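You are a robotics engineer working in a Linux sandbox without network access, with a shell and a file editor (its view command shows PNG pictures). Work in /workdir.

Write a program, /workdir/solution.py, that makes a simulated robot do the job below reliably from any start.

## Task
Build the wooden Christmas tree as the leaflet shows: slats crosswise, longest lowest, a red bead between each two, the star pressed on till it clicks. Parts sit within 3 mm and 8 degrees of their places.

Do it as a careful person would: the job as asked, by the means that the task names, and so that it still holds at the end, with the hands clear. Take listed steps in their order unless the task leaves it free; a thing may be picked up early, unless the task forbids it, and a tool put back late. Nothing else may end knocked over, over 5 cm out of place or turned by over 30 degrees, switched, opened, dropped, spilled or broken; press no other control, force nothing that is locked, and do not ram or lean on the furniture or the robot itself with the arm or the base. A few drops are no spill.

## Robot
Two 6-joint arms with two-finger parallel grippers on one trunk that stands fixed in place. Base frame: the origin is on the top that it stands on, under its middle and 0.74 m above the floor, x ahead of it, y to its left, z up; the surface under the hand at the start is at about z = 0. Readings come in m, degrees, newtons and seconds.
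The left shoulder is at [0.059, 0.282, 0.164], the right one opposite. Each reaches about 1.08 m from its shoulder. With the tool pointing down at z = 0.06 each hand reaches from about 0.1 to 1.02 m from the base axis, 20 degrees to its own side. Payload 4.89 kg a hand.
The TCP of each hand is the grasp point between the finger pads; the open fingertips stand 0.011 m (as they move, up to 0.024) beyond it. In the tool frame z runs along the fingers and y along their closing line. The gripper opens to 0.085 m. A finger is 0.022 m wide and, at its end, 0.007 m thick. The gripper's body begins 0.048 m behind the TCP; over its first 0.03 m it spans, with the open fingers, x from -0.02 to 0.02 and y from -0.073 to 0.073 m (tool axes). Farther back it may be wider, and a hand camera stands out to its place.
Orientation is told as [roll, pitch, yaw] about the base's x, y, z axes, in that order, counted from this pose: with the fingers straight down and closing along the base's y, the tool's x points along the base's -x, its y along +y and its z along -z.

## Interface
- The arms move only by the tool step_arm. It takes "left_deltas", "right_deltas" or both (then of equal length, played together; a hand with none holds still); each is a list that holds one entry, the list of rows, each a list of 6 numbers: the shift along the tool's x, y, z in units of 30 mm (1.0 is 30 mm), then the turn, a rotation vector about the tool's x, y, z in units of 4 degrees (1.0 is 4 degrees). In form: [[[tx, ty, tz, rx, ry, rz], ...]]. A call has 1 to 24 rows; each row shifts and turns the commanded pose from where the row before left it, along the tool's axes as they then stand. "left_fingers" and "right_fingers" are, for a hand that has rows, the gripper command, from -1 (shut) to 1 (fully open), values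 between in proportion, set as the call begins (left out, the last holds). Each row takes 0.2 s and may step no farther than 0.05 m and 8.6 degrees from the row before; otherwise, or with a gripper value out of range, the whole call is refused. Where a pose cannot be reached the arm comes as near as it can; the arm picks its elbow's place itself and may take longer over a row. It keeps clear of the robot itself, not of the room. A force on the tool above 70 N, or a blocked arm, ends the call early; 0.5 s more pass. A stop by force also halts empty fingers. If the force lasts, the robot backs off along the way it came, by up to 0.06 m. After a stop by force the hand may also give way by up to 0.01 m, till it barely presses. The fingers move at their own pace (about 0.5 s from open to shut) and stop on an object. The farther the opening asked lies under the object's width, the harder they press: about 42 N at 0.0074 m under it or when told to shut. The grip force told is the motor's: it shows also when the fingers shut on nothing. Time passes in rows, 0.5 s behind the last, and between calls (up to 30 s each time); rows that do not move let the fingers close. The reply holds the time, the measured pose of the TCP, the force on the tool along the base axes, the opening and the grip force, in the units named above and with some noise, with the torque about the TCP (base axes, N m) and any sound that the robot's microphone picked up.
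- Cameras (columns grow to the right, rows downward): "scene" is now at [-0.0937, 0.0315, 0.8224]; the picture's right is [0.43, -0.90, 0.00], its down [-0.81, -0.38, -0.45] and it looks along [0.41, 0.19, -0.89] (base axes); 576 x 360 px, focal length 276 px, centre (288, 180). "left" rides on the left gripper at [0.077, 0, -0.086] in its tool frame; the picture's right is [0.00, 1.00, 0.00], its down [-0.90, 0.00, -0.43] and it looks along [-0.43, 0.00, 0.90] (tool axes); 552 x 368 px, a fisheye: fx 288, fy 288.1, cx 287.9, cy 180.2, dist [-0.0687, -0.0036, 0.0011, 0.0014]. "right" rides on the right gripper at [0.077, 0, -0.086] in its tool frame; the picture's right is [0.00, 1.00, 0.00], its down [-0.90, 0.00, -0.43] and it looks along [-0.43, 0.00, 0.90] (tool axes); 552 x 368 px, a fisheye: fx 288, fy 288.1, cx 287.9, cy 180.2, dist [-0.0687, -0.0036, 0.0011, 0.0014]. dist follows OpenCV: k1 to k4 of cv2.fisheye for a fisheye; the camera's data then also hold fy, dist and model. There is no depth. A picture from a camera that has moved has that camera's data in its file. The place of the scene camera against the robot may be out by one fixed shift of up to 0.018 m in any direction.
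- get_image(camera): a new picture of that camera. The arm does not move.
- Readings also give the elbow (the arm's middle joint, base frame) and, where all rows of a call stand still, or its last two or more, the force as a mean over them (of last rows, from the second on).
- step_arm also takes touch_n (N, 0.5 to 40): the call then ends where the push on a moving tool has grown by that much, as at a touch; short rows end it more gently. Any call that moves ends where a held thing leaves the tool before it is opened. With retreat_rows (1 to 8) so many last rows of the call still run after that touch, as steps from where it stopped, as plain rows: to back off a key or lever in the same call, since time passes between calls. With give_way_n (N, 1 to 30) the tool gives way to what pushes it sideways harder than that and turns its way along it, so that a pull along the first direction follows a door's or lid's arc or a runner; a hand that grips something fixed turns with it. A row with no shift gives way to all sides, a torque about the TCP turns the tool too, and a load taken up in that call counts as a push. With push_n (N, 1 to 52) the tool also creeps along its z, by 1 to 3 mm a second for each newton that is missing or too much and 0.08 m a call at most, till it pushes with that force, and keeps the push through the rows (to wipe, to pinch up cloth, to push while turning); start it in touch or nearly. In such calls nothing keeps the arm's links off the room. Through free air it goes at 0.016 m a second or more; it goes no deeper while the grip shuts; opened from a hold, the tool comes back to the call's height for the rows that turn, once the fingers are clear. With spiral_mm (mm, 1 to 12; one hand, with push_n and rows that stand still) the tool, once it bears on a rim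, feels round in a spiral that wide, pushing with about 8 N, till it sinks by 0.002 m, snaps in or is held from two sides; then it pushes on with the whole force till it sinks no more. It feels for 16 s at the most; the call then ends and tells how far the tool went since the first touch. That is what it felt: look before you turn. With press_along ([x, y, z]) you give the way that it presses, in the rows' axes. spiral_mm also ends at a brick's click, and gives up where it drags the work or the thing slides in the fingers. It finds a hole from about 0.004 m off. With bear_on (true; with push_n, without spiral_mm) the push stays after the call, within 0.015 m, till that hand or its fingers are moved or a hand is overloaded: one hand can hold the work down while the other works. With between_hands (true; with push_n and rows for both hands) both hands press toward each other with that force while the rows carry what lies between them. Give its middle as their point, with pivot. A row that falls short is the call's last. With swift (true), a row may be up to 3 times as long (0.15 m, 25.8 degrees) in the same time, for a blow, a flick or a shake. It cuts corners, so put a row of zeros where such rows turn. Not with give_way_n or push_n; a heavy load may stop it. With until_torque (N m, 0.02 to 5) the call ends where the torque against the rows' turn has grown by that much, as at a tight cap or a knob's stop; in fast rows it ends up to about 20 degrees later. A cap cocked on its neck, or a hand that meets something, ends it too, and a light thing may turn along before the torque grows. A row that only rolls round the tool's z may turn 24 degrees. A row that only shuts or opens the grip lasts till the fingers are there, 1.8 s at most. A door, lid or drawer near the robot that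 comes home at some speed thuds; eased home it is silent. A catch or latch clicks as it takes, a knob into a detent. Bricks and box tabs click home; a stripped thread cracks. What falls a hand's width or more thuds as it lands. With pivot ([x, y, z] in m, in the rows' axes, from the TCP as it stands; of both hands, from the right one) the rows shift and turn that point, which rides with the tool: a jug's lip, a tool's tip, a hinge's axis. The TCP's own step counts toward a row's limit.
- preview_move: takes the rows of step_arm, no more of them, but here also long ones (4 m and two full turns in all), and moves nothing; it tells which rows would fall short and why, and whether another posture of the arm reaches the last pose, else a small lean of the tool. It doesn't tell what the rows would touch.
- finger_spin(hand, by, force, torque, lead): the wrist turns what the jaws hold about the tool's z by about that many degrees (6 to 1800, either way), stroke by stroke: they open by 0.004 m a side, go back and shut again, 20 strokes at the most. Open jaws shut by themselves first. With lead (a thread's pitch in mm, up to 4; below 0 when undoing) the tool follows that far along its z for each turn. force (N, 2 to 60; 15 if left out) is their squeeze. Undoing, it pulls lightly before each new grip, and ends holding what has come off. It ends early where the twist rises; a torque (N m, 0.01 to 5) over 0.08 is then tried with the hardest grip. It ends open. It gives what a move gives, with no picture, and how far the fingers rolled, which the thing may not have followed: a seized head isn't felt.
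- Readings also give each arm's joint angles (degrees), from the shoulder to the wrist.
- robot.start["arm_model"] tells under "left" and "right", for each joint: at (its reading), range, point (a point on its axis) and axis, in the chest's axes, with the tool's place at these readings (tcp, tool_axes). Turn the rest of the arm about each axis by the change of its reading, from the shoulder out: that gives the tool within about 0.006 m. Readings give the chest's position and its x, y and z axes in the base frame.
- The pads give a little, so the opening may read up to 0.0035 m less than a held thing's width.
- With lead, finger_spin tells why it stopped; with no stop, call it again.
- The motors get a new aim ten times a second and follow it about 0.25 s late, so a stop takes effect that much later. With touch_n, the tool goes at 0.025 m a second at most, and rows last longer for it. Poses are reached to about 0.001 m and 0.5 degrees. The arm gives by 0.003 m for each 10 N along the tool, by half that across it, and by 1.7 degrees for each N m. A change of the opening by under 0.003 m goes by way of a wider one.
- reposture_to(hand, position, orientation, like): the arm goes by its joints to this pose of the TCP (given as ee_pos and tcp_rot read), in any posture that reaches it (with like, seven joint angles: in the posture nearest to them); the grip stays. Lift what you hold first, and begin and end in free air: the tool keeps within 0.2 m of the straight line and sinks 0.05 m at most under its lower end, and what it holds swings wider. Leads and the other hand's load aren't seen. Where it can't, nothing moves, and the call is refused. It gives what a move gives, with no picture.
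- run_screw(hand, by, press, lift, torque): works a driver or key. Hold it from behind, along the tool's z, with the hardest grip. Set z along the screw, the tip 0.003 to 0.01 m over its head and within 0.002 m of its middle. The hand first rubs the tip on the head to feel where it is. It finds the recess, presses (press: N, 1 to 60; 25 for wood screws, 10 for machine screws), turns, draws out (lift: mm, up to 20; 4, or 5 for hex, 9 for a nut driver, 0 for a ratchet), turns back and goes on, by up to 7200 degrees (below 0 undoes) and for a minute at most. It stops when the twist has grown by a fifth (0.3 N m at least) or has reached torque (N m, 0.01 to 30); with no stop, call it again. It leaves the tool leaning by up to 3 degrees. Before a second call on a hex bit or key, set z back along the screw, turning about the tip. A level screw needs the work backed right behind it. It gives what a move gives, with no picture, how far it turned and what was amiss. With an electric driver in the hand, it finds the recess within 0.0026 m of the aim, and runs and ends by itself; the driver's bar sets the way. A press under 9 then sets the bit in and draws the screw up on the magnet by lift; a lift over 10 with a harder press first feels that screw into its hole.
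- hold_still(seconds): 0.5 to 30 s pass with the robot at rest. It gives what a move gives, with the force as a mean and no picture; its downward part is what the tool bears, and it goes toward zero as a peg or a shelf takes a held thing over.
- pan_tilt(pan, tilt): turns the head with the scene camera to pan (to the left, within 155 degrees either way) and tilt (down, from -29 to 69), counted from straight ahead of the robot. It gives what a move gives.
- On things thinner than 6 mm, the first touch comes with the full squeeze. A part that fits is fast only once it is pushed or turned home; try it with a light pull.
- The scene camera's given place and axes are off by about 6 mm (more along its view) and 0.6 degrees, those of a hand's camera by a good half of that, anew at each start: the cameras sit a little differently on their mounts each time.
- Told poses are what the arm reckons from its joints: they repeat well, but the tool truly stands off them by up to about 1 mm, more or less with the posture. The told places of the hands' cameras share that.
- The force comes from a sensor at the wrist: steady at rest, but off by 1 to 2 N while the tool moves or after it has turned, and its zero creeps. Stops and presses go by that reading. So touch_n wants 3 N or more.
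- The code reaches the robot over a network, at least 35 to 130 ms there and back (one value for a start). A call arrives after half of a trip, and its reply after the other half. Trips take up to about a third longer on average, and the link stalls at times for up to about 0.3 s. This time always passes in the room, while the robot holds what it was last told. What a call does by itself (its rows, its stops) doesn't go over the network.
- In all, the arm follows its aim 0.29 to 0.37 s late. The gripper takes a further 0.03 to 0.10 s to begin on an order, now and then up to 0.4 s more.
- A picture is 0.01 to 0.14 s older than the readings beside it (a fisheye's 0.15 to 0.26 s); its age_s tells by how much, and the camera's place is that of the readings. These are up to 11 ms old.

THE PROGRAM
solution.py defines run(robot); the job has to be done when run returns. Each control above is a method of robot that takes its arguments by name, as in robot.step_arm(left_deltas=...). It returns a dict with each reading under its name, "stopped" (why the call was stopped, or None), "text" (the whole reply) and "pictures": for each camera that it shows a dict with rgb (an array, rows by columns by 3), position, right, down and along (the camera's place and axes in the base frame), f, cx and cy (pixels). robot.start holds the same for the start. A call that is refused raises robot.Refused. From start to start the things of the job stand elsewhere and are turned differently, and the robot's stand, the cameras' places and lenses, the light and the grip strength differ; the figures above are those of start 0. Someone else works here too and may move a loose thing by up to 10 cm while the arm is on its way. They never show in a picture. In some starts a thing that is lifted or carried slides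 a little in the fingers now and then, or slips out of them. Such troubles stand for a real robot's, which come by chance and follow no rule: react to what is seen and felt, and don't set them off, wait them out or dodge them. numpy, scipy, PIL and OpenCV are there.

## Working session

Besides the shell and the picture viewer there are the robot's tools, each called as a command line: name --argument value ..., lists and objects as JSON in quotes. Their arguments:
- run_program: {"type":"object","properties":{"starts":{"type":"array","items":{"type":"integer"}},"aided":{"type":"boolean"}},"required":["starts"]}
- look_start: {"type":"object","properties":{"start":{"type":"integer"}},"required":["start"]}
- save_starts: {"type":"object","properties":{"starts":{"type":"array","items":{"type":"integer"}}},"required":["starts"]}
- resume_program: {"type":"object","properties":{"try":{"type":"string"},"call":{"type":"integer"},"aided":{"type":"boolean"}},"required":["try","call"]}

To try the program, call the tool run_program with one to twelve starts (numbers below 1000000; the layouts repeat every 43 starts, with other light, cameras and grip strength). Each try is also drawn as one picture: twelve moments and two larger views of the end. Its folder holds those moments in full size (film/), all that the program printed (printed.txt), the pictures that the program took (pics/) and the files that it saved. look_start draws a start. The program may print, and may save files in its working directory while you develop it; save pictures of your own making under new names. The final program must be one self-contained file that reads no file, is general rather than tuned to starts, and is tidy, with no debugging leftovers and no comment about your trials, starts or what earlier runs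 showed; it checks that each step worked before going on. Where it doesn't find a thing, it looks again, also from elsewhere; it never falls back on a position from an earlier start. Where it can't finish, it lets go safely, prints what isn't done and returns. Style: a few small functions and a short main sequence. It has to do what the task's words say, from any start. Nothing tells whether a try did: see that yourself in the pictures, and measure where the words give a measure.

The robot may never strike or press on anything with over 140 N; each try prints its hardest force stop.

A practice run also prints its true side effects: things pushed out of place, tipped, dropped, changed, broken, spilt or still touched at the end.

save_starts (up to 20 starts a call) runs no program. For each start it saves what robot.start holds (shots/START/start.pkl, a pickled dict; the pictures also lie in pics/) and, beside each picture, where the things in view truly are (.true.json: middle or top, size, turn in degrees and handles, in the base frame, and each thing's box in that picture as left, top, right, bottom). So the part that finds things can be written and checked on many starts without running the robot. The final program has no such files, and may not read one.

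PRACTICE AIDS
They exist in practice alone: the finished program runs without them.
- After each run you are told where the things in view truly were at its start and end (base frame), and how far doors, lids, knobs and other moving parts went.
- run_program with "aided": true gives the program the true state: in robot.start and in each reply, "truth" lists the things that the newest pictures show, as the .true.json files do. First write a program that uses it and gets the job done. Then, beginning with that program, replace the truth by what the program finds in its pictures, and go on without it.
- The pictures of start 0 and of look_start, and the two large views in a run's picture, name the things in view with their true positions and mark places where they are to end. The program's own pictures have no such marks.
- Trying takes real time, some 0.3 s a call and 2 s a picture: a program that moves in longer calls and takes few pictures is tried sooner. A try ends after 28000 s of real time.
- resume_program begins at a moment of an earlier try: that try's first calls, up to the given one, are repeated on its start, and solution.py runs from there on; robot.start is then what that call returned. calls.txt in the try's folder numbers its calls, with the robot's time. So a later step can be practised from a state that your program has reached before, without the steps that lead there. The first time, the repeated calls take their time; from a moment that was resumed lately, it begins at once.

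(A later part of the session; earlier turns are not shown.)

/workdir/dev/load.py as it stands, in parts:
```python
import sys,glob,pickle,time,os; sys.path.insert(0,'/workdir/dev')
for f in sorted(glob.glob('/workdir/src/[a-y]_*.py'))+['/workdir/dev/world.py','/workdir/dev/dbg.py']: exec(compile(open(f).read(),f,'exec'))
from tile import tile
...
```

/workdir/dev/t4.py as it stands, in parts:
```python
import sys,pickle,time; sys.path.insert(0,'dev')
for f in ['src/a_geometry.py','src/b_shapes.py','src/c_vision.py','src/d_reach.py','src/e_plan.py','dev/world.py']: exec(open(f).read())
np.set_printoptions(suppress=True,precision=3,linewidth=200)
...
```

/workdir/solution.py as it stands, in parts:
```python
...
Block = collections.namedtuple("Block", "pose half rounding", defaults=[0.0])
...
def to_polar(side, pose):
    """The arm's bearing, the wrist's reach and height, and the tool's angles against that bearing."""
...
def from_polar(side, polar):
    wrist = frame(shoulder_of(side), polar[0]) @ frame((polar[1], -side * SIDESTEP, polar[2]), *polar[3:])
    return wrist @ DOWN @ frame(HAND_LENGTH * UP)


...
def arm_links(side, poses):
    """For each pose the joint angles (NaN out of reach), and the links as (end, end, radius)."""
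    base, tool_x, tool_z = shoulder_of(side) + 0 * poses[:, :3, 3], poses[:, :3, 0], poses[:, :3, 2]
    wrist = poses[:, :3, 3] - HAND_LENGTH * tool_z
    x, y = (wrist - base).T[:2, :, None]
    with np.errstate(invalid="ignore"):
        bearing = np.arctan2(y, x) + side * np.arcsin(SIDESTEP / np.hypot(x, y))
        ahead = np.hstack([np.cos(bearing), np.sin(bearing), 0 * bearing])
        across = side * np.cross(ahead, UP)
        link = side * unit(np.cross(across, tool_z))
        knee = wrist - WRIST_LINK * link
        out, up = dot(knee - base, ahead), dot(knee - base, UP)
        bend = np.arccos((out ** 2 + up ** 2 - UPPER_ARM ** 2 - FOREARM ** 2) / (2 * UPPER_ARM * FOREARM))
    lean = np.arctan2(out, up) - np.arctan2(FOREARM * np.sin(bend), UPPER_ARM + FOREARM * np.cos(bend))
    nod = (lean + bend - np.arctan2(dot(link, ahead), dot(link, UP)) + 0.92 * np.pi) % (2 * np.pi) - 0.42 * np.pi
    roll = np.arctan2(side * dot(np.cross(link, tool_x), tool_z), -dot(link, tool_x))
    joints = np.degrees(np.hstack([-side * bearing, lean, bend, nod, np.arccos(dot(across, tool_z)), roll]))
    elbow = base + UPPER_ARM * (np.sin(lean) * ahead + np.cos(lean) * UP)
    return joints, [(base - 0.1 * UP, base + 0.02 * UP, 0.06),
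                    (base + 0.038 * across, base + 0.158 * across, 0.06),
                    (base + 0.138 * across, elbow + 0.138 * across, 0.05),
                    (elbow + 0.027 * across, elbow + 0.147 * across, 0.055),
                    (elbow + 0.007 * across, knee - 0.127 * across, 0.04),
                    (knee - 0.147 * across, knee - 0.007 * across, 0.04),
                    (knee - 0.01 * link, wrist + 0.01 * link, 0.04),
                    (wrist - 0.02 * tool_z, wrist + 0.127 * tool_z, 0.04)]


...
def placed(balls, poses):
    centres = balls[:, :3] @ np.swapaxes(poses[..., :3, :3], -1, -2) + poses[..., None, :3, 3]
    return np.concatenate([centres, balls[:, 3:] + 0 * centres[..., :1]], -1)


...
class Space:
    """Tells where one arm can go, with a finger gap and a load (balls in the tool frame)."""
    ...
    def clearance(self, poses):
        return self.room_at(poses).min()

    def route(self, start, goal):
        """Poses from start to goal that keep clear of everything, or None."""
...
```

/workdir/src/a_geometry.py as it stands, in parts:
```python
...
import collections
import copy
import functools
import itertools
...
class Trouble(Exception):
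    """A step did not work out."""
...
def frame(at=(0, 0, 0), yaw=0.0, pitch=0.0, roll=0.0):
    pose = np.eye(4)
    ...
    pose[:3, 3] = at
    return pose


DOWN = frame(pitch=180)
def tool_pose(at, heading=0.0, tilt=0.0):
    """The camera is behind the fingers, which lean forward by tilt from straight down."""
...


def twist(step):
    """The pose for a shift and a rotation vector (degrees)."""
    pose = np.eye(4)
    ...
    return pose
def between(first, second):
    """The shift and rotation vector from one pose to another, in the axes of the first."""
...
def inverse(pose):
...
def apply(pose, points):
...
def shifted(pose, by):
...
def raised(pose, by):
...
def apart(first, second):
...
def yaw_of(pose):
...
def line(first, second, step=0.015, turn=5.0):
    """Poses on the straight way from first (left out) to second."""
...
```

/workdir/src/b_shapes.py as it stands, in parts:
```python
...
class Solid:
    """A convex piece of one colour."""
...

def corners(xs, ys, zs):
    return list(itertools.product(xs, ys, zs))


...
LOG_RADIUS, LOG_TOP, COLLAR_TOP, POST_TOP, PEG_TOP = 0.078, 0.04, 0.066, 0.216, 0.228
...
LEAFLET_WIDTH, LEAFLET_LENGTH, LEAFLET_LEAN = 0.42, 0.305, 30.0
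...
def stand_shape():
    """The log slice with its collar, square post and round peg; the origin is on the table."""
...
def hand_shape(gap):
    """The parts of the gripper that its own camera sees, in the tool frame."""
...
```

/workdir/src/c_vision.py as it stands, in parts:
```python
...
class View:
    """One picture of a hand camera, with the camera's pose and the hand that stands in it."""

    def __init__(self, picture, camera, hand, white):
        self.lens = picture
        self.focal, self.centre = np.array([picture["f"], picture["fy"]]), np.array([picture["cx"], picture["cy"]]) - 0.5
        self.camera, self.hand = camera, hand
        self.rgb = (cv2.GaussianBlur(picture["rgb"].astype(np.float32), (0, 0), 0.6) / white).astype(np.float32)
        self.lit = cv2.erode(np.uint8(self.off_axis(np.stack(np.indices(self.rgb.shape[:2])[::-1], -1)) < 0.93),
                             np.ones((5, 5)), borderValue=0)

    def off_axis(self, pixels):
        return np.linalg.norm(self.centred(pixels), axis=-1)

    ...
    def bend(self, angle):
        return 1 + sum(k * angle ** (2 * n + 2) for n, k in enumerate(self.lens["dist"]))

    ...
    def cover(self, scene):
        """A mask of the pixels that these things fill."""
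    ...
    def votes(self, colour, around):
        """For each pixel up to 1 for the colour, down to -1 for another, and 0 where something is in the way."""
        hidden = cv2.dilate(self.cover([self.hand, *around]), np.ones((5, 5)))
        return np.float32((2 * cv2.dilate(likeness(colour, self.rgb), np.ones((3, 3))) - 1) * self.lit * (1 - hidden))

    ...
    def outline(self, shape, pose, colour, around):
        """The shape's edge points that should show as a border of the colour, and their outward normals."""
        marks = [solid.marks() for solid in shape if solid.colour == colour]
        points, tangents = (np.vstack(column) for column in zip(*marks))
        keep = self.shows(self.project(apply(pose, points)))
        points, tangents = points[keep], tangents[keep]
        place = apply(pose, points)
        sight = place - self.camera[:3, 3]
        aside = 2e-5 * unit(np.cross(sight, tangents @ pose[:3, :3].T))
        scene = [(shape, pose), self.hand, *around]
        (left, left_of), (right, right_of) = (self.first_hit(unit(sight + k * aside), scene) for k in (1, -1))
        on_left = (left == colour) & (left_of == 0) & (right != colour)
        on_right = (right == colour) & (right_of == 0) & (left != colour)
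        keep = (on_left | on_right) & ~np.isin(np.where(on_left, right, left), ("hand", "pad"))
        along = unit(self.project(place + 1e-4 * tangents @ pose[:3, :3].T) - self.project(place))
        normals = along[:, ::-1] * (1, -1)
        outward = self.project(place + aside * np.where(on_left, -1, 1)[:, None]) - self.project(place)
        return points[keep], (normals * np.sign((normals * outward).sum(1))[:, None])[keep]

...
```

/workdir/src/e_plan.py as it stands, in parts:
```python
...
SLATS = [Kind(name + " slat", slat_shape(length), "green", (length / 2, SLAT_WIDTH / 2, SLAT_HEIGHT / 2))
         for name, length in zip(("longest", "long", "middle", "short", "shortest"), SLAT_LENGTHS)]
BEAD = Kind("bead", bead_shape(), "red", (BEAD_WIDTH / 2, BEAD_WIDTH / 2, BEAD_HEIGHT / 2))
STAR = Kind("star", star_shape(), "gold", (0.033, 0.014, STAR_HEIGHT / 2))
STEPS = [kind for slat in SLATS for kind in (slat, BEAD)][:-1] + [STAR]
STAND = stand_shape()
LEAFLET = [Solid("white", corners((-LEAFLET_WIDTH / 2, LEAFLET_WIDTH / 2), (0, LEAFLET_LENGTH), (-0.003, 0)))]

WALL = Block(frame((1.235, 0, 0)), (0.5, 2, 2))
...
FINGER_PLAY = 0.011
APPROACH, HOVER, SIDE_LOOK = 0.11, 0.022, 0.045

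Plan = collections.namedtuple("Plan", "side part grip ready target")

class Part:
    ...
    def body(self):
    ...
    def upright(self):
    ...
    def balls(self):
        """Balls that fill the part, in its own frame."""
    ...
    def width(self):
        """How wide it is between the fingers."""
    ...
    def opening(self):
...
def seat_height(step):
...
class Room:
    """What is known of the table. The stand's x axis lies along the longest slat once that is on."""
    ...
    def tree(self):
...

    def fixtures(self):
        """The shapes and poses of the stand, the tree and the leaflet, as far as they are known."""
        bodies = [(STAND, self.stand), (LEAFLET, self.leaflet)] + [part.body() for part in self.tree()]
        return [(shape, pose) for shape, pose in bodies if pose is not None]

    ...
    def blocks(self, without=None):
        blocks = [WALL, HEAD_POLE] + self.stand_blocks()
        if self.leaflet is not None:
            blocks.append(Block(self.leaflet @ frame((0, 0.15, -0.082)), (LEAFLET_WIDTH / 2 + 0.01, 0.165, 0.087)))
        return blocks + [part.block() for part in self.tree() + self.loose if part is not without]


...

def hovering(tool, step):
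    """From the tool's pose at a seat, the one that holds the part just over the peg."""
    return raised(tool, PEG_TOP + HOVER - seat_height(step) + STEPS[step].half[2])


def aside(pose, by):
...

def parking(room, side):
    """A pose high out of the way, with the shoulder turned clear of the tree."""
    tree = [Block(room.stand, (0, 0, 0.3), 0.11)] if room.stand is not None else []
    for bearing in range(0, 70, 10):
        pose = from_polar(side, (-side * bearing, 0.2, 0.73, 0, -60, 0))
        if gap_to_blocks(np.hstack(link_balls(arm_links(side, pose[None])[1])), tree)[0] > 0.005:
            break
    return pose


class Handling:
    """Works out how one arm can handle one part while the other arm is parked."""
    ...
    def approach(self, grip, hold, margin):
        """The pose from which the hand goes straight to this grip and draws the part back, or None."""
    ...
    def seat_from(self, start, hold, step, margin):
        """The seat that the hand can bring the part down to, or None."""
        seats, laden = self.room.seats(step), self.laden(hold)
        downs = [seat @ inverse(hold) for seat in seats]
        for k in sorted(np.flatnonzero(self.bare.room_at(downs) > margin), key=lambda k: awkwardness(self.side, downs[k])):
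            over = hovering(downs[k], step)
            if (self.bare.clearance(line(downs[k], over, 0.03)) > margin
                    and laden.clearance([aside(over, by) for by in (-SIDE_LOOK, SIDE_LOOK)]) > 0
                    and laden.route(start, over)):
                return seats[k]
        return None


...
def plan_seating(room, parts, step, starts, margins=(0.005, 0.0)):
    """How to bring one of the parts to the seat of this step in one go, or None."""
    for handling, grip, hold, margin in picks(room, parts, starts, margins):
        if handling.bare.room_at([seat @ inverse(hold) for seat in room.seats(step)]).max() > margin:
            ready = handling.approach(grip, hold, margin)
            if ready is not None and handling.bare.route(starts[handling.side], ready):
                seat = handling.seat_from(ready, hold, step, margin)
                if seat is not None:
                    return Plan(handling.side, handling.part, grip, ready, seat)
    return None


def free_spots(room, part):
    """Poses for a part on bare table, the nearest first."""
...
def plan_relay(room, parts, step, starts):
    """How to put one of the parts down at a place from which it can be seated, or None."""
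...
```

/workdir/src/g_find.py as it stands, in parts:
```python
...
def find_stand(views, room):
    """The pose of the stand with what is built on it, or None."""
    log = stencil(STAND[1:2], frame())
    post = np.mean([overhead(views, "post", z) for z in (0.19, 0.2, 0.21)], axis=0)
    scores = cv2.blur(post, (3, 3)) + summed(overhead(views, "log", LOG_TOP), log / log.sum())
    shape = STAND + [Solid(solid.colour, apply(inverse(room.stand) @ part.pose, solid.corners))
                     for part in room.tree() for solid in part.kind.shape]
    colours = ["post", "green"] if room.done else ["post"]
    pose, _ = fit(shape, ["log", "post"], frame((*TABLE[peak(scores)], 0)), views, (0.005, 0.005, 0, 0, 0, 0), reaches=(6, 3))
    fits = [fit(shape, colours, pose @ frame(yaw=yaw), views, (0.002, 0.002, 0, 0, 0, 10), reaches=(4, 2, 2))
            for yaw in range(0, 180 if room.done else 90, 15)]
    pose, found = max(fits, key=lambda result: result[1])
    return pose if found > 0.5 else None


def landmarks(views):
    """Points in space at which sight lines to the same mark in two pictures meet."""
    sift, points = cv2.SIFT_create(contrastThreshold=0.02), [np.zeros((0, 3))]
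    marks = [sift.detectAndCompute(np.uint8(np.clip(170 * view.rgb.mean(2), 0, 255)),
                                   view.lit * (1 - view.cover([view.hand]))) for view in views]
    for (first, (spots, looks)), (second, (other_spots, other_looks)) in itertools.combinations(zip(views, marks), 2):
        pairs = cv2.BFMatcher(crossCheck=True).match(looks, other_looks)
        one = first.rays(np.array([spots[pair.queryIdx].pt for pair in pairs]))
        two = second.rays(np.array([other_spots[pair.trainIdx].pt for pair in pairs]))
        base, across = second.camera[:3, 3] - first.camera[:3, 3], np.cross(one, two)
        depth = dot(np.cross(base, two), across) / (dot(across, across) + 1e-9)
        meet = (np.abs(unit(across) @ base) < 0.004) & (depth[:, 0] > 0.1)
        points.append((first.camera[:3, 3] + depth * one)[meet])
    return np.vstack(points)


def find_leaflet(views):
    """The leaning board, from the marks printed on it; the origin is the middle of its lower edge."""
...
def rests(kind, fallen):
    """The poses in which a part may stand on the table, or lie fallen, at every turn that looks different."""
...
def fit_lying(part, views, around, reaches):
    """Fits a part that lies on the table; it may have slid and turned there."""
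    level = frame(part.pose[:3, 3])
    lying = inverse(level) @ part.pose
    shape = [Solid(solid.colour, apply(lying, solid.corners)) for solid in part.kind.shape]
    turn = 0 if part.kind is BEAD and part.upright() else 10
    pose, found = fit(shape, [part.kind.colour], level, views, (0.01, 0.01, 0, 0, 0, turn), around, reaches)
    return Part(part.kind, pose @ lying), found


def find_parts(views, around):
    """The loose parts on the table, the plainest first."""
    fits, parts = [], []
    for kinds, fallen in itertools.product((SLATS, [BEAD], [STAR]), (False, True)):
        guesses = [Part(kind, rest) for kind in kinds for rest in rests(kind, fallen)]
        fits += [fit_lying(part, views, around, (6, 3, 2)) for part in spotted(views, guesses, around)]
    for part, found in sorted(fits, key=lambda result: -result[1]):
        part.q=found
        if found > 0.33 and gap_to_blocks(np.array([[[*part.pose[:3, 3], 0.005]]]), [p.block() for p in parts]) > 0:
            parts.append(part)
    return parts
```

```bash
cd /workdir && python - <<'E'
s=open('src/c_vision.py').read()
s=s.replace('''    """One picture of a hand camera, with the camera's pose and the hand that stands in it."""

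    def __init__(self, picture, camera, hand, white):
        self.lens = picture
''','''    """One picture of a hand camera; near has the shapes and poses of what rides along in front of it."""

    def __init__(self, picture, camera, near, white):
        self.camera, self.near, self.distortion = camera, near, picture["dist"]
''')
s=s.replace("        self.camera, self.hand = camera, hand\n","")
s=s.replace('enumerate(self.lens["dist"])','enumerate(self.distortion)')
s=s.replace("self.cover([self.hand, *around])","self.cover([*self.near, *around])").replace("scene = [(shape, pose), self.hand, *around]","scene = [(shape, pose), *self.near, *around]")
open('src/c_vision.py','w').write(s)
s=open('src/g_find.py').read()
s=s.replace("view.cover([view.hand])","view.cover(view.near)")
s=s.replace('''def find_parts(views, around):
    """The loose parts on the table, the plainest first."""''','''def find_parts(views, around, colours=("green", "red", "gold")):
    """The loose parts on the table, the plainest first."""''')
s=s.replace('''    for kinds, fallen in itertools.product((SLATS, [BEAD], [STAR]), (False, True)):
        guesses = [Part(kind, rest) for kind in kinds for rest in rests(kind, fallen)]''','''    for colour, fallen in itertools.product(colours, (False, True)):
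        guesses = [Part(kind, rest) for kind in (*SLATS, BEAD, STAR) if kind.colour == colour for rest in rests(kind, fallen)]''')
s=s.replace("        part.q=found\n","")
open('src/g_find.py','w').write(s)
s=open('src/e_plan.py').read()
s=s.replace('''    for bearing in range(0, 70, 10):
        pose = from_polar(side, (-side * bearing, 0.2, 0.73, 0, -60, 0))''','''    for bearing in range(0, 70, 10):
        pose = folded(side, -side * bearing)''')
s=s.replace('''def parking(room, side):''','''def folded(side, bearing):
    return from_polar(side, (bearing, 0.2, 0.73, 0, -60, 0))


def parking(room, side):''')
s=s.replace("    tree = [Block(room.stand, (0, 0, 0.3), 0.11)] if room.stand is not None else []\n","    tree = [Block(room.stand, (0, 0, 0.3), 0.11)]\n")
s=s.replace("(LEAFLET_WIDTH / 2 + 0.01, 0.165, 0.087)","(LEAFLET_WIDTH / 2 + 0.015, 0.165, 0.087)")
s=s.replace('''Plan = collections.namedtuple("Plan", "side part grip ready target")''','''Plan = collections.namedtuple("Plan", "side part grip ready spot", defaults=[None])
Plan.__doc__ = "How to take a part. It goes to its seat, or first to a spot on the table if one is given."''')
s=s.replace('''                seat = handling.seat_from(ready, hold, step, margin)
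                if seat is not None:
                    return Plan(handling.side, handling.part, grip, ready, seat)''','''                if handling.seat_from(ready, hold, step, margin) is not None:
                    return Plan(handling.side, handling.part, grip, ready)''')
open('src/e_plan.py','w').write(s)
E
cat > src/f_arm.py <<'E'


# ---------------------------------------------------------------- moving an arm

ROW_UNITS = np.array([0.03] * 3 + [4.0] * 3)
WIDEST_GAP = 0.085
CAMERA_MOUNT = frame((0.0766, 0, -0.0866), pitch=-25.45) @ frame(yaw=90)


class Arm:
    """One arm with its gripper and hand camera. Load is the part that it holds, at hold in the tool frame."""

    def __init__(self, robot, side):
        self.robot, self.side = robot, side
        self.name = "left" if side > 0 else "right"
        self.mount = self.white = self.load = self.hold = None
        self.note(robot.start)
        self.aim = self.pose

    def note(self, reply):
        self.pose = frame(reply[self.name + "_ee_pos"], *reply[self.name + "_tcp_rot"][::-1]) @ DOWN
        self.gap = reply[self.name + "_finger_gap"]
        self.force = np.array(reply[self.name + "_ft_force"])
        self.heard = str(reply.get("heard"))

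    def move(self, poses, opening=None, **options):
        """Goes through the poses; tells whether the hand came to the last one."""
        if opening is not None:
            options[self.name + "_fingers"] = 2 * opening / WIDEST_GAP - 1
        for first in range(0, len(poses), 24):
            leg = poses[first:first + 24]
            rows = [(between(*pair) / ROW_UNITS).tolist() for pair in zip([self.aim] + leg, leg)]
            try:
                reply = self.robot.step_arm(**{self.name + "_deltas": [rows]}, **options)
            except self.robot.Refused as refusal:
                raise Trouble(f"a move was refused ({refusal})")
            self.note(reply)
            miss = between(leg[-1], self.pose)
            arrived = not reply["stopped"] and np.linalg.norm(miss[:3]) < 0.004 and np.linalg.norm(miss[3:]) < 1.5
            self.aim = leg[-1] @ twist(miss / 2) if arrived else self.pose
            if self.load and (self.gap < 0.004 or "left the tool" in str(reply["stopped"])):
                name, self.load = self.load.kind.name, None
                raise Trouble(f"the {name} slipped out of the fingers")
            if not arrived:
                return False
        return True

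    def slide(self, goal, step=0.015, **options):
        """Goes straight to a pose, in rows of this length."""
        return self.move(line(self.aim, goal, step), **options)

    def feel(self, goal, step, force):
        """Goes straight to a pose till it touches something; tells how far short it ended."""
        self.slide(goal, step, touch_n=force)
        return apart(self.pose, goal)

    def settle(self, goal):
        """Takes out what the hand still stands off a pose."""
        if apart(self.pose, goal) > 0.0007:
            self.move([shifted(self.aim, 0.7 * (goal - self.pose)[:3, 3])] * 2)

    def press(self, force, rows, **options):
        """Pushes straight down."""
        self.move([self.aim] * rows, push_n=force, press_along=(-self.aim[2, :3]).tolist(), **options)

    def set_fingers(self, opening):
        self.load = None
        self.move([self.aim] * 3, opening)

    def look(self):
        picture = self.robot.get_image(camera=self.name)["pictures"][self.name]
        if self.mount is None:
            self.calibrate(picture)
        return View(picture, self.pose @ self.mount, [(hand_shape(round(self.gap, 4)), self.pose)], self.white)

    def calibrate(self, picture):
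        """Takes white from the table, and the camera's true place on the hand from its view of the open pads."""
        self.white = np.median(picture["rgb"][30:220, 120:440].reshape(-1, 3), axis=0)
        views = [View(each, np.eye(4), [], self.white) for each in (picture, self.robot.start["pictures"][self.name])]
        hand = moved(hand_shape(round(self.gap, 4)), inverse(CAMERA_MOUNT))
        error, found = fit(hand, ["pad"], np.eye(4), views, [0.002] * 3 + [0.3] * 3, reaches=(20, 10, 5, 3, 2))
        self.mount = CAMERA_MOUNT @ inverse(error) if found > 0.3 else CAMERA_MOUNT
E
cat > src/h_work.py <<'E'


# ---------------------------------------------------------------- the work

LOOKOUT_HEIGHT = 0.4
LOOKOUTS = {-1: [(0.38, -0.25, 0, -10), (0.32, -0.1, 0, -10), (0.36, 0.06, 15, -10)],
            1: [(0.42, 0.2, 25, 0), (0.33, 0.26, 15, -10), (0.36, 0.42, 0, -10)]}
MORE_LOOKOUTS = {-1: [(0.55, 0.05, 30, -10), (0.58, -0.3, 0, -10), (0.35, -0.5, -30, -25), (0.25, -0.1, 40, -25)],
                 1: [(0.55, 0.1, -30, -10), (0.25, 0.1, -40, -25), (0.5, 0.6, 0, -20), (0.3, 0.62, 40, -25)]}
MOST_MOVES = 36


class Builder:
    def __init__(self, robot):
        self.room, self.up_to_date = Room(), False
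        self.arms = {side: Arm(robot, side) for side in (-1, 1)}

    # -------- getting about

    def space(self, arm, opening=None):
        load = placed(arm.load.balls(), arm.hold) if arm.load else np.zeros((0, 4))
        return Space(arm.side, self.room.blocks(arm.load), self.arms[-arm.side].aim, opening or arm.gap, load)

    def travel(self, arm, goal, opening=None):
        way = self.space(arm, opening).route(arm.aim, goal)
        if way is None:
            raise Trouble(f"the {arm.name} arm has no clear way")
        if not arm.move(way, opening):
            raise Trouble(f"the {arm.name} arm was stopped on its way")

    def rise(self):
        for arm in self.arms.values():
            arm.slide(raised(arm.aim, LOOKOUT_HEIGHT - arm.aim[2, 3]), 0.03)

    def park(self, arm):
        """Folds an arm up out of the way. The shoulder does not turn till the stand has been found."""
        known = self.room.stand is not None
        goal = parking(self.room, arm.side) if known else folded(arm.side, to_polar(arm.side, arm.aim)[0])
        if apart(arm.aim, goal) > 0.01:
            self.travel(arm, goal)

    # -------- looking

    def look_round(self, arm, lookouts):
        """Pictures from those of the lookouts that the arm can get to."""
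        views = []
        self.park(self.arms[-arm.side])
        for x, y, heading, tilt in lookouts[arm.side]:
            goal = tool_pose((x, y, LOOKOUT_HEIGHT), heading, tilt)
            if self.space(arm).route(arm.aim, goal):
                self.travel(arm, goal)
                if not arm.load and arm.gap < WIDEST_GAP - 0.005:
                    arm.set_fingers(WIDEST_GAP)
                views.append(arm.look())
                if arm.load:
                    views[-1].near.append((arm.load.kind.shape, arm.pose @ arm.hold))
        return views

    def update_stand(self, views):
        stand = find_stand(views, self.room) if views else None
        if stand is not None:
            self.room.stand = stand
        return stand is not None

    def survey(self):
        """Finds the stand, the leaflet and the loose parts, from more places if something is missing."""
        room, views = self.room, []
        for lookouts in (LOOKOUTS, MORE_LOOKOUTS):
            for arm in self.arms.values():
                views += self.look_round(arm, lookouts)
                stand_seen = self.update_stand(views)
            room.leaflet = find_leaflet(views)
            room.take_stock(find_parts(views, room.fixtures()))
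            if stand_seen and room.leaflet is not None and len(room.loose) == len(STEPS) - room.done:
                break
        if not stand_seen:
            raise Trouble("the stand is not to be seen")
        self.up_to_date = True

    def sight_part(self, arm, part):
        """Looks at a part from close by; tells whether it lies about where it was thought to."""
        view, around = arm.look(), self.room.fixtures() + [other.body() for other in self.room.loose if other is not part]
        seen, found = fit_lying(part, [view], around, (24, 12, 6, 3, 2))
        if found < 0.55:
            nearby = [other for other in find_parts([view], around, [part.kind.colour]) if other.kind is part.kind]
            if not nearby:
                raise Trouble(f"the {part.kind.name} is not where it was")
            seen = nearby[0]
        change, part.pose = between(part.pose, seen.pose), seen.pose
        return np.linalg.norm(change[:3]) < 0.009 and np.linalg.norm(change[3:]) < 8

    def sight_load(self, arm):
        """Measures how the part sits in the fingers; gives the picture."""
        view, kind = arm.look(), arm.load.kind
        hold, found = fit_held(kind, arm.hold, arm.pose, view)
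        if found < 0.35:
            raise Trouble(f"the {kind.name} does not sit in the fingers as it should")
        arm.hold = hold
        view.near.append((kind.shape, arm.pose @ hold))
        return view

    def sight_post(self, arm, over):
        """Looks at the post from both sides, past the held part; tells whether it was found."""
        views, room = [], self.room
        for side in (-1, 1):
            vantages = [aside(over, side * by) for by in SIDE_LOOKS]
            vantages = [pose for pose in vantages if self.space(arm).clearance([pose]) > -0.002] or vantages[:1]
            for vantage in vantages:
                self.travel(arm, vantage)
                views.append(self.sight_load(arm))
                if len(views[-1].outline(POST_HEAD, room.stand, "post", ())[0]) > 45:
                    break
        start = frame((*room.stand[:2, 3], 0), yaw_of(room.stand))
        stand, found = fit(POST_HEAD, ["post"], start, views, (0.005, 0.005, 0.001, 0, 0, 5),
                           [part.body() for part in room.tree()], (20, 10, 5, 3, 2))
        if found > 0.35:
            room.stand = stand
        return found > 0.35

    # -------- handling

    def fetch(self, arm, plan):
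        """Picks the part up; tells whether it did, or else has seen it lie elsewhere."""
        part, hold = plan.part, inverse(plan.grip) @ plan.part.pose
        self.park(self.arms[-arm.side])
        self.travel(arm, plan.ready, part.opening())
        if not self.sight_part(arm, part):
            return False
        try:
            if arm.feel(part.pose @ inverse(hold), 0.005, 6) > 0.004:
                raise Trouble(f"something was in the way to the {part.kind.name}")
            if not self.sight_part(arm, part):
                return False
            if apart(arm.pose, part.pose @ inverse(hold)) > 0.0015:
                arm.feel(part.pose @ inverse(hold), 0.002, 6)
            arm.set_fingers(0)
            if abs(arm.gap - part.width()) > 0.0045:
                arm.set_fingers(part.opening())
                raise Trouble(f"the fingers did not close on the {part.kind.name}")
            arm.load, arm.hold = part, hold
            return True
        finally:
            arm.slide(arm.aim @ inverse(plan.grip) @ plan.ready)

    def put_down(self, arm, spots):
        """Lays the held part on the first of these spots that the hand can get to."""
        part, handling = arm.load, Handling(self.room, arm.side, arm.load)
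        for spot in spots:
            down = spot @ inverse(arm.hold)
            over = handling.approach(raised(down, 0.004), arm.hold, 0)
            if over is not None and self.space(arm).route(arm.aim, over):
                break
        else:
            raise Trouble(f"there is no room to put the {part.kind.name} down")
        self.travel(arm, over)
        with contextlib.suppress(Trouble):
            self.sight_load(arm)
        down = spot @ inverse(arm.hold)
        if arm.feel(raised(down, 0.008), 0.005, 6) < 0.004:
            arm.feel(raised(down, -0.005), 0.001, 4)
        part.pose = frame((*(arm.pose @ arm.hold)[:2, 3], 0)) @ frame(-spot[:3, 3] * (1, 1, 0)) @ spot
        arm.set_fingers(part.opening())
        arm.slide(over)

    def lower(self, arm, down):
        """Threads the held slat or bead on the post and down to its seat; tells whether it got there."""
        entered = lifted_to(down, self.room.done, POST_TOP - 0.01)
        if arm.feel(entered, 0.0012, 9) > 0.004:
            arm.press(10, 2, spiral_mm=4)
            if arm.pose[2, 3] > entered[2, 3] + 0.004:
                return False
        for above, step, force in ((0.005, 0.005, 10), (-0.006, 0.001, 4)):
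            drop = down[2, 3] + above - arm.aim[2, 3]
            if drop < 0:
                arm.feel(raised(arm.aim, drop), step, force)
        return arm.pose[2, 3] < down[2, 3] + 0.004

    def click_on(self, arm, down):
        """Sets the star on the peg and presses it home; tells whether it clicked."""
        if arm.feel(raised(down, -0.002), 0.001, 4) > 0.011:
            arm.press(10, 2, spiral_mm=4)
        for force in (15, 30, 45):
            if "click" not in arm.heard:
                arm.press(force, 12)
        return "click" in arm.heard

    def sits(self, arm, seat):
        """Tells whether the part just let go of is seen on its seat."""
        kind = STEPS[self.room.done]
        pose, found = fit(kind.shape, [kind.colour], seat, [arm.look()], (0.002, 0.002, 0.005, 2, 2, 4 * (kind is not BEAD)),
                          self.room.fixtures(), (12, 6, 3, 2))
        error = between(seat, pose)
        return found > 0.3 and np.linalg.norm(error[:3]) < 0.005 and np.linalg.norm(error[3:]) < 8

    def mount(self, arm, seat):
        """From over the post, brings the held part to its seat and lets go; tells whether it did."""
        room, part = self.room, arm.load
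        down = seat @ inverse(arm.hold)
        over, start = hovering(down, room.done), lifted_to(down, room.done, PEG_TOP + 0.003)
        if Handling(room, arm.side, part).bare.clearance(line(over, down)) < -0.003:
            return False
        try:
            arm.move(line(arm.aim, over) + line(over, start, 0.006))
            arm.settle(start)
            if not (self.click_on if part.kind is STAR else self.lower)(arm, down):
                return False
            arm.set_fingers(part.opening())
            if not self.sits(arm, seat):
                raise Trouble(f"the {part.kind.name} is not seen on its seat")
            room.add(part, seat)
            return True
        finally:
            arm.slide(raised(arm.aim, over[2, 3] - arm.aim[2, 3] + 0.04 * (part.kind is STAR)))

    def build_on(self, arm):
        """Puts the held part on the tree."""
        room, part = self.room, arm.load
        for _ in range(3):
            seat = Handling(room, arm.side, part).seat_from(arm.aim, arm.hold, room.done, -0.002)
            if seat is None:
                break
            on_stand = inverse(room.stand) @ seat
            if not self.sight_post(arm, hovering(seat @ inverse(arm.hold), room.done)):
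                self.update_stand(self.look_round(arm, LOOKOUTS))
            elif self.mount(arm, room.stand @ on_stand):
                return
        raise Trouble(f"the {part.kind.name} did not go on the post")

    def put_back(self):
        for arm in self.arms.values():
            if arm.load:
                self.put_down(arm, [arm.load.pose, *free_spots(self.room, arm.load)])

    def next_move(self):
        """Puts the next part on the tree, or at least where it can be taken there from."""
        room, starts = self.room, {side: arm.aim for side, arm in self.arms.items()}
        parts = [part for part in room.loose if part.kind is STEPS[room.done]]
        plan = plan_seating(room, parts, room.done, starts) or plan_relay(room, parts, room.done, starts)
        if plan is None:
            raise Trouble(f"the {STEPS[room.done].name} is " + ("out of reach" if parts else "not to be seen"))
        arm = self.arms[plan.side]
        if self.fetch(arm, plan):
            if plan.spot is None:
                self.build_on(arm)
            else:
                self.put_down(arm, [plan.spot, *free_spots(room, plan.part)])

    def withdraw(self):
        with contextlib.suppress(Trouble):
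            self.put_back()
        for arm in self.arms.values():
            with contextlib.suppress(Trouble):
                self.park(arm)


def run(robot):
    builder = Builder(robot)
    builder.rise()
    for _ in range(MOST_MOVES):
        try:
            if not builder.up_to_date:
                builder.put_back()
                builder.survey()
            builder.next_move()
        except Trouble as trouble:
            print(f"Setback: {trouble}.")
            builder.up_to_date = False
        if builder.room.done == len(STEPS):
            break
    builder.withdraw()
    missing = [kind.name for kind in STEPS[builder.room.done:]]
    print("Not on the tree: " + ", ".join(missing) + "." if missing else "The tree is built and the star has clicked on.")
E
python - <<'E'
import re
def sub(f,a,b):
    s=open('/workdir/src/'+f).read(); assert a in s,(f,a); open('/workdir/src/'+f,'w').write(s.replace(a,b))
sub('a_geometry.py','import copy\n','import contextlib\nimport copy\n')
sub('b_shapes.py','def corners(xs, ys, zs):','''def moved(shape, pose):
    return [Solid(solid.colour, apply(pose, solid.corners)) for solid in shape]


def corners(xs, ys, zs):''')
sub('g_find.py','''    shape = [Solid(solid.colour, apply(lying, solid.corners)) for solid in part.kind.shape]
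''','''    shape = moved(part.kind.shape, lying)
''')
sub('g_find.py','''    shape = STAND + [Solid(solid.colour, apply(inverse(room.stand) @ part.pose, solid.corners))
                     for part in room.tree() for solid in part.kind.shape]
''','''    shape = STAND + [solid for part in room.tree() for solid in moved(part.kind.shape, inverse(room.stand) @ part.pose)]
''')
sub('g_find.py','''def find_parts(''','''def fit_held(kind, hold, tool, view):
    """Fits a part between the pads; it may have slid and turned in their plane. Gives its pose in the tool frame."""
    middle = frame(hold[:3, 3])
    turned = inverse(middle) @ hold
    pose, found = fit(moved(kind.shape, turned), [kind.colour], tool @ middle, [view],
                      (0.004, 0.0004, 0.004, 0.3, 5, 0.3), reaches=(24, 12, 6, 3, 2))
    return inverse(tool) @ pose @ turned, found


def find_parts(''')
sub('e_plan.py','APPROACH, HOVER, SIDE_LOOK = 0.11, 0.022, 0.045','APPROACH, HOVER, SIDE_LOOKS = 0.11, 0.022, (0.05, 0.08, 0.11)')
sub('e_plan.py','aside(over, by) for by in (-SIDE_LOOK, SIDE_LOOK)]) > 0','aside(over, side * SIDE_LOOKS[0]) for side in (-1, 1)]) > 0')
sub('e_plan.py','STAND = stand_shape()\n','STAND = stand_shape()\nPOST_HEAD = STAND[-3:]\n')
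sub('e_plan.py','''def hovering(tool, step):
    """From the tool's pose at a seat, the one that holds the part just over the peg."""
    return raised(tool, PEG_TOP + HOVER - seat_height(step) + STEPS[step].half[2])''','''def lifted_to(tool, step, height):
    """From the tool's pose at a seat, the one that holds the part's underside at this height."""
    return raised(tool, height - seat_height(step) + STEPS[step].half[2])


def hovering(tool, step):
    return lifted_to(tool, step, PEG_TOP + HOVER)''')
sub('e_plan.py','''    def fixtures(self):''','''    def add(self, part, seat):
        """Notes that a part is on the tree."""
        if self.done == 0:
            self.stand = frame(self.stand[:3, 3], yaw_of(seat))
        self.loose.remove(part)
        self.done += 1

    def take_stock(self, parts):
        """Keeps as many of each kind as are still to be put on."""
        wanted, self.loose = [kind.name for kind in STEPS[self.done:]], []
        for part in parts:
            if part.kind.name in wanted:
                wanted.remove(part.kind.name)
                self.loose.append(part)

    def fixtures(self):''')
E
cat > dev/spy.py <<'E'


import pickle, sys, time as _time
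np.set_printoptions(suppress=True, precision=1, linewidth=250)
LOG=open('log.txt','w')
def log(*a): print(*a,file=LOG,flush=True)
MM=np.array([1000]*3+[1]*3)
def _chain(n=2):
    f=sys._getframe(n); out=[]
    while f and f.f_code.co_name not in('run','_run'):
        if f.f_code.co_name not in('move','slide','look','wrapper','next_move','feel','<listcomp>'): out.append(f.f_code.co_name)
        f=f.f_back
    return out
class Spy:
    def __init__(s, r): s.r=r; s.start=r.start; s.n=0; s.calls=0; s.read=r.start; s.Refused=r.Refused; s.truth=None
    def step_arm(s, **k):
        h='left' if 'left_deltas' in k else 'right'; s.calls+=1
        try: r=s.r.step_arm(**k)
        except s.r.Refused as e: log('REFUSED',e); raise
        s.read=r
        extra={a:b for a,b in r.items() if not a.startswith(('left','right','chest','head','text','truth','time','stopped','pictures'))}
        st=(r['stopped'] or '').replace('the force on the tool changed by as much as was asked; the commanded pose','TOUCH').replace('stopped in row','')[:150]
        log('  #%d %.0fs %s %s n=%d %s p%s r%s F%s g%.1f %s %s'%(s.calls,r['time'],h[0],_chain()[0],len(k[h+'_deltas'][0]),' '.join('%s=%.2g'%(a.split('_')[-1] if 'fing' in a else a,b) for a,b in k.items() if isinstance(b,(int,float))),np.array(r[h+'_ee_pos'])*1000,np.round(r[h+'_tcp_rot']).astype(int),np.array(r[h+'_ft_force']),1000*r[h+'_finger_gap'],st,extra or ''))
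        if 'push_n' in k: log('     TEXT',' | '.join(l for l in r['text'].split('\n') if not l.startswith(('left','right','chest','head','time')))[:400])
        return r
    def get_image(s, camera):
        r=s.r.get_image(camera=camera); s.n+=1; s.calls+=1; s.truth=r.get('truth'); tag=_chain()[0].replace('look_round','survey'); arm=[a for a in B.arms.values() if a.name==camera][0]
        pickle.dump(dict(picture=r['pictures'][camera],truth=s.truth,hand=camera,pos=s.read[camera+'_ee_pos'],rot=s.read[camera+'_tcp_rot'],gap=s.read[camera+'_finger_gap'],tag=tag,
            mount=arm.mount,white=arm.white,hold=arm.hold,load=arm.load and arm.load.kind.name,stand=B.room.stand,leaflet=B.room.leaflet,done=B.room.done,loose=[(p.kind.name,p.pose) for p in B.room.loose]),open('v%03d_%d_%s.pkl'%(s.n,B.room.done,tag),'wb'))
        log('  #%d picture v%03d %s'%(s.calls,s.n,tag))
        return r
def _err(name,pose):
    c=[t for t in SPY.truth or [] if t['name'].replace('green ','').replace('red spacer ','').replace('gold ','').replace('log tree ','')==name]
    if not c: return ''
    t=min(c,key=lambda t:np.linalg.norm(np.array(t['centre'])-pose[:3,3])); e=(pose[:3,3]-t['centre'])*1000; per=90 if name=='stand' else 180
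    return 'ERR %s yaw %.1f tilt %.1f/%s'%(e[:2] if name=='stand' else e,0 if name=='bead' else (yaw_of(pose)-t['yaw']+per/2)%per-per/2,np.degrees(np.arccos(min(abs(pose[2,2]),1))),t['tilt'])
_fit=fit
def fit(shape,colours,pose,views,*a,**k):
    p,q=_fit(shape,colours,pose,views,*a,**k); c=_chain()
    if c[0] in('calibrate','sight_post','sits'): log('     FIT',c[0],between(pose,p)*MM,'q%.2f'%q,_err('stand',p) if c[0]=='sight_post' else _err(STEPS[min(B.room.done,9)].name,p) if c[0]=='sits' else '')
    return p,q
_fl=fit_lying
def fit_lying(part,*a):
    p,q=_fl(part,*a)
    if 'sight_part' in _chain(): log('     FIT lying',part.kind.name,between(part.pose,p.pose)*MM,'q%.2f'%q,_err(part.kind.name,p.pose))
    return p,q
_fh=fit_held
def fit_held(kind,hold,tool,view):
    p,q=_fh(kind,hold,tool,view); log('     FIT held',between(hold,p)*MM,'q%.2f'%q,_err(kind.name,tool@p)); return p,q
_sv=Builder.survey
def _survey(s):
    t=_time.process_time(); _sv(s); r=s.room
    log('SURVEY %.0fs stand'%(_time.process_time()-t),r.stand[:2,3]*1000,round(yaw_of(r.stand)),'leaflet',r.leaflet is not None and r.leaflet[:2,3]*1000,'; '.join('%s %s %d%s'%(p.kind.name,(p.pose[:3,3]*1000).round(),yaw_of(p.pose),'' if p.upright() else ' FALLEN') for p in r.loose))
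Builder.survey=_survey
_fe=Builder.fetch
def _fetch(s,arm,plan):
    log('STEP',s.room.done,plan.part.kind.name,arm.name,'RELAY' if plan.spot is not None else '','polar',to_polar(plan.side,plan.grip)*[1,1000,1000,1,1,1],'grip',(inverse(plan.part.pose)@plan.grip)[:3,3]*1000); return _fe(s,arm,plan)
Builder.fetch=_fetch
_lo=Builder.lower
def _lower(s,arm,down):
    r=_lo(s,arm,down); log('     LOWERED',r,(arm.pose-down)[:3,3]*1000); return r
Builder.lower=_lower
_bi=Builder.__init__
def _init(s,r):
    global B; B=s; _bi(s,r)
Builder.__init__=_init
_print=print
def print(*a,**k):
    _print(*a,**k)
    if 'file' not in k: log('PRINT',*a)
_run=run
def run(robot):
    global SPY; SPY=Spy(robot); _run(SPY)
E
cat > dev/build.sh <<'E'
#!/bin/bash
cd /workdir; if [ "$1" = final ]; then cat src/[a-y]_*.py > solution.py; else cat src/[a-y]_*.py dev/spy.py "$@" > solution.py; fi; python -m py_compile solution.py && rm -rf __pycache__
E
chmod +x dev/build.sh; dev/build.sh; grep -n "heard" runs/006_start1/printed.txt | cut -c1-400 | head -3
```

```text
384:    478.6 l n=24 {} pos [0.4273, -0.016, 0.3206] rot [-0.3, -20.4, -63.0] F [-0.6, -1.3, 0.2] M [0.11, -0.08, 0.08] gap 0.0 gf 19.2 stopped in row 21 (left hand): the held thing left the tool; the commanded pose is now the measured one {"left joints allow a turn about the tool's z of": [140.0, -200.0], 'heard': 'thud'}
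417:heard: thud
```

run_program --starts '[3,5]' --aided true

```text
start 3: the program ran to its end; ended at 3552 s after 1197 calls; force stops 0; side effects: none; picture: runs/008_start3/film.png
truly, at the start (base frame, m): log tree stand middle [0.396, 0.156, 0.114], turned -102.0 degrees; longest green slat middle [0.467, 0.406, 0.007], turned -94.0 degrees; red spacer bead middle [0.289, -0.013, 0.011], turned -72.0 degrees; long green slat middle [0.178, 0.343, 0.007], turned 92.0 degrees; red spacer bead middle [0.414, -0.031, 0.011], turned -95.0 degrees; middle green slat middle [0.35, 0.404, 0.007], turned 72.0 degrees; red spacer bead middle [0.358, -0.009, 0.011], turned -88.0 degrees; short green slat middle [0.517, -0.031, 0.007], turned 103.0 degrees; red spacer bead middle [0.352, -0.067, 0.011], turned -100.0 degrees; shortest green slat middle [0.338, -0.261, 0.007], turned 177.0 degrees; gold star middle [0.254, -0.188, 0.04], turned -136.0 degrees; slat tree leaflet middle [0.619, 0.385, 0.133], turned -94.0 degrees
truly, at the end (base frame, m): log tree stand middle [0.392, 0.155, 0.114], turned -102.0 degrees; longest green slat middle [0.392, 0.154, 0.073], turned 168.0 degrees; red spacer bead middle [0.391, 0.154, 0.089], turned -74.0 degrees; long green slat middle [0.392, 0.154, 0.106], turned 75.0 degrees; red spacer bead middle [0.391, 0.155, 0.157], turned -68.0 degrees; middle green slat middle [0.391, 0.154, 0.14], turned -12.0 degrees; red spacer bead middle [0.391, 0.155, 0.191], turned -85.0 degrees; short green slat middle [0.392, 0.154, 0.174], turned 78.0 degrees; red spacer bead middle [0.392, 0.154, 0.123], turned -83.0 degrees; shortest green slat middle [0.392, 0.155, 0.208], turned 168.0 degrees; gold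 star middle [0.253, -0.189, 0.04], turned -136.0 degrees
Setback: the star did not go on the post.
Setback: the stand is not to be seen.
Setback: the stand is not to be seen.
Setback: the stand is not to be seen.
Setback: the stand is not to be seen.
Setback: the stand is not to be seen.
Setback: the stand is not to be seen.
Setback: the stand is not to be seen.
Setback: the stand is not to be seen.
Setback: the stand is not to be seen.
Setback: the stand is not to be seen.
Setback: the stand is not to be seen.
Setback: the stand is not to be seen.
Setback: the stand is not to be seen.
Setback: the stand is not to be seen.
Setback: the stand is not to be seen.
Setback: the stand is not to be seen.
Setback: the stand is not to be seen.
Setback: the stand is not to be seen.
Setback: the stand is not to be seen.
Setback: the stand is not to be seen.
Setback: the stand is not to be seen.
Setback: the stand is not to be seen.
Setback: the stand is not to be seen.
Setback: the stand is not to be seen.
Setback: the stand is not to be seen.
Not on the tree: star.

start 5: the program ran to its end; ended at 3462 s after 1199 calls; force stops 0; side effects: none; picture: runs/008_start5/film.png
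truly, at the start (base frame, m): log tree stand middle [0.329, 0.126, 0.114], turned 7.0 degrees; longest green slat middle [0.47, 0.355, 0.007], turned -87.0 degrees; red spacer bead middle [0.186, 0.072, 0.011], turned -100.0 degrees; long green slat middle [0.213, 0.347, 0.007], turned -52.0 degrees; red spacer bead middle [0.331, -0.125, 0.011], turned -99.0 degrees; middle green slat middle [0.37, 0.399, 0.007], turned 108.0 degrees; red spacer bead middle [0.425, -0.025, 0.011], turned -102.0 degrees; short green slat middle [0.498, 0.017, 0.007], turned -108.0 degrees; red spacer bead middle [0.359, -0.035, 0.011], turned 72.0 degrees; shortest green slat middle [0.51, -0.176, 0.007], turned 22.0 degrees; gold star middle [0.219, -0.079, 0.04], turned -119.0 degrees; slat tree leaflet middle [0.625, 0.391, 0.133], turned -84.0 degrees
truly, at the end (base frame, m): log tree stand middle [0.325, 0.124, 0.114], turned 6.0 degrees; longest green slat middle [0.325, 0.124, 0.073], turned -174.0 degrees; long green slat middle [0.326, 0.124, 0.106], turned 96.0 degrees; red spacer bead middle [0.325, 0.124, 0.191], turned 173.0 degrees; middle green slat middle [0.325, 0.124, 0.14], turned 6.0 degrees; red spacer bead middle [0.325, 0.123, 0.123], turned -81.0 degrees; short green slat middle [0.325, 0.124, 0.174], turned -84.0 degrees; shortest green slat middle [0.325, 0.124, 0.208], turned 7.0 degrees; gold star middle [0.219, -0.079, 0.04], turned -121.0 degrees
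Setback: the middle slat slipped out of the fingers.
Setback: the bead slipped out of the fingers.
Setback: the star did not go on the post.
Setback: the stand is not to be seen.
Setback: the stand is not to be seen.
Setback: the stand is not to be seen.
Setback: the stand is not to be seen.
Setback: the stand is not to be seen.
Setback: the stand is not to be seen.
Setback: the stand is not to be seen.
Setback: the stand is not to be seen.
Setback: the stand is not to be seen.
Setback: the stand is not to be seen.
Setback: the stand is not to be seen.
Setback: the stand is not to be seen.
Setback: the stand is not to be seen.
Setback: the stand is not to be seen.
Setback: the stand is not to be seen.
Setback: the stand is not to be seen.
Setback: the stand is not to be seen.
Setback: the stand is not to be seen.
Setback: the stand is not to be seen.
Setback: the stand is not to be seen.
Setback: the stand is not to be seen.
Setback: the stand is not to be seen.
Setback: the stand is not to be seen.
Setback: the stand is not to be seen.
Not on the tree: star.
```

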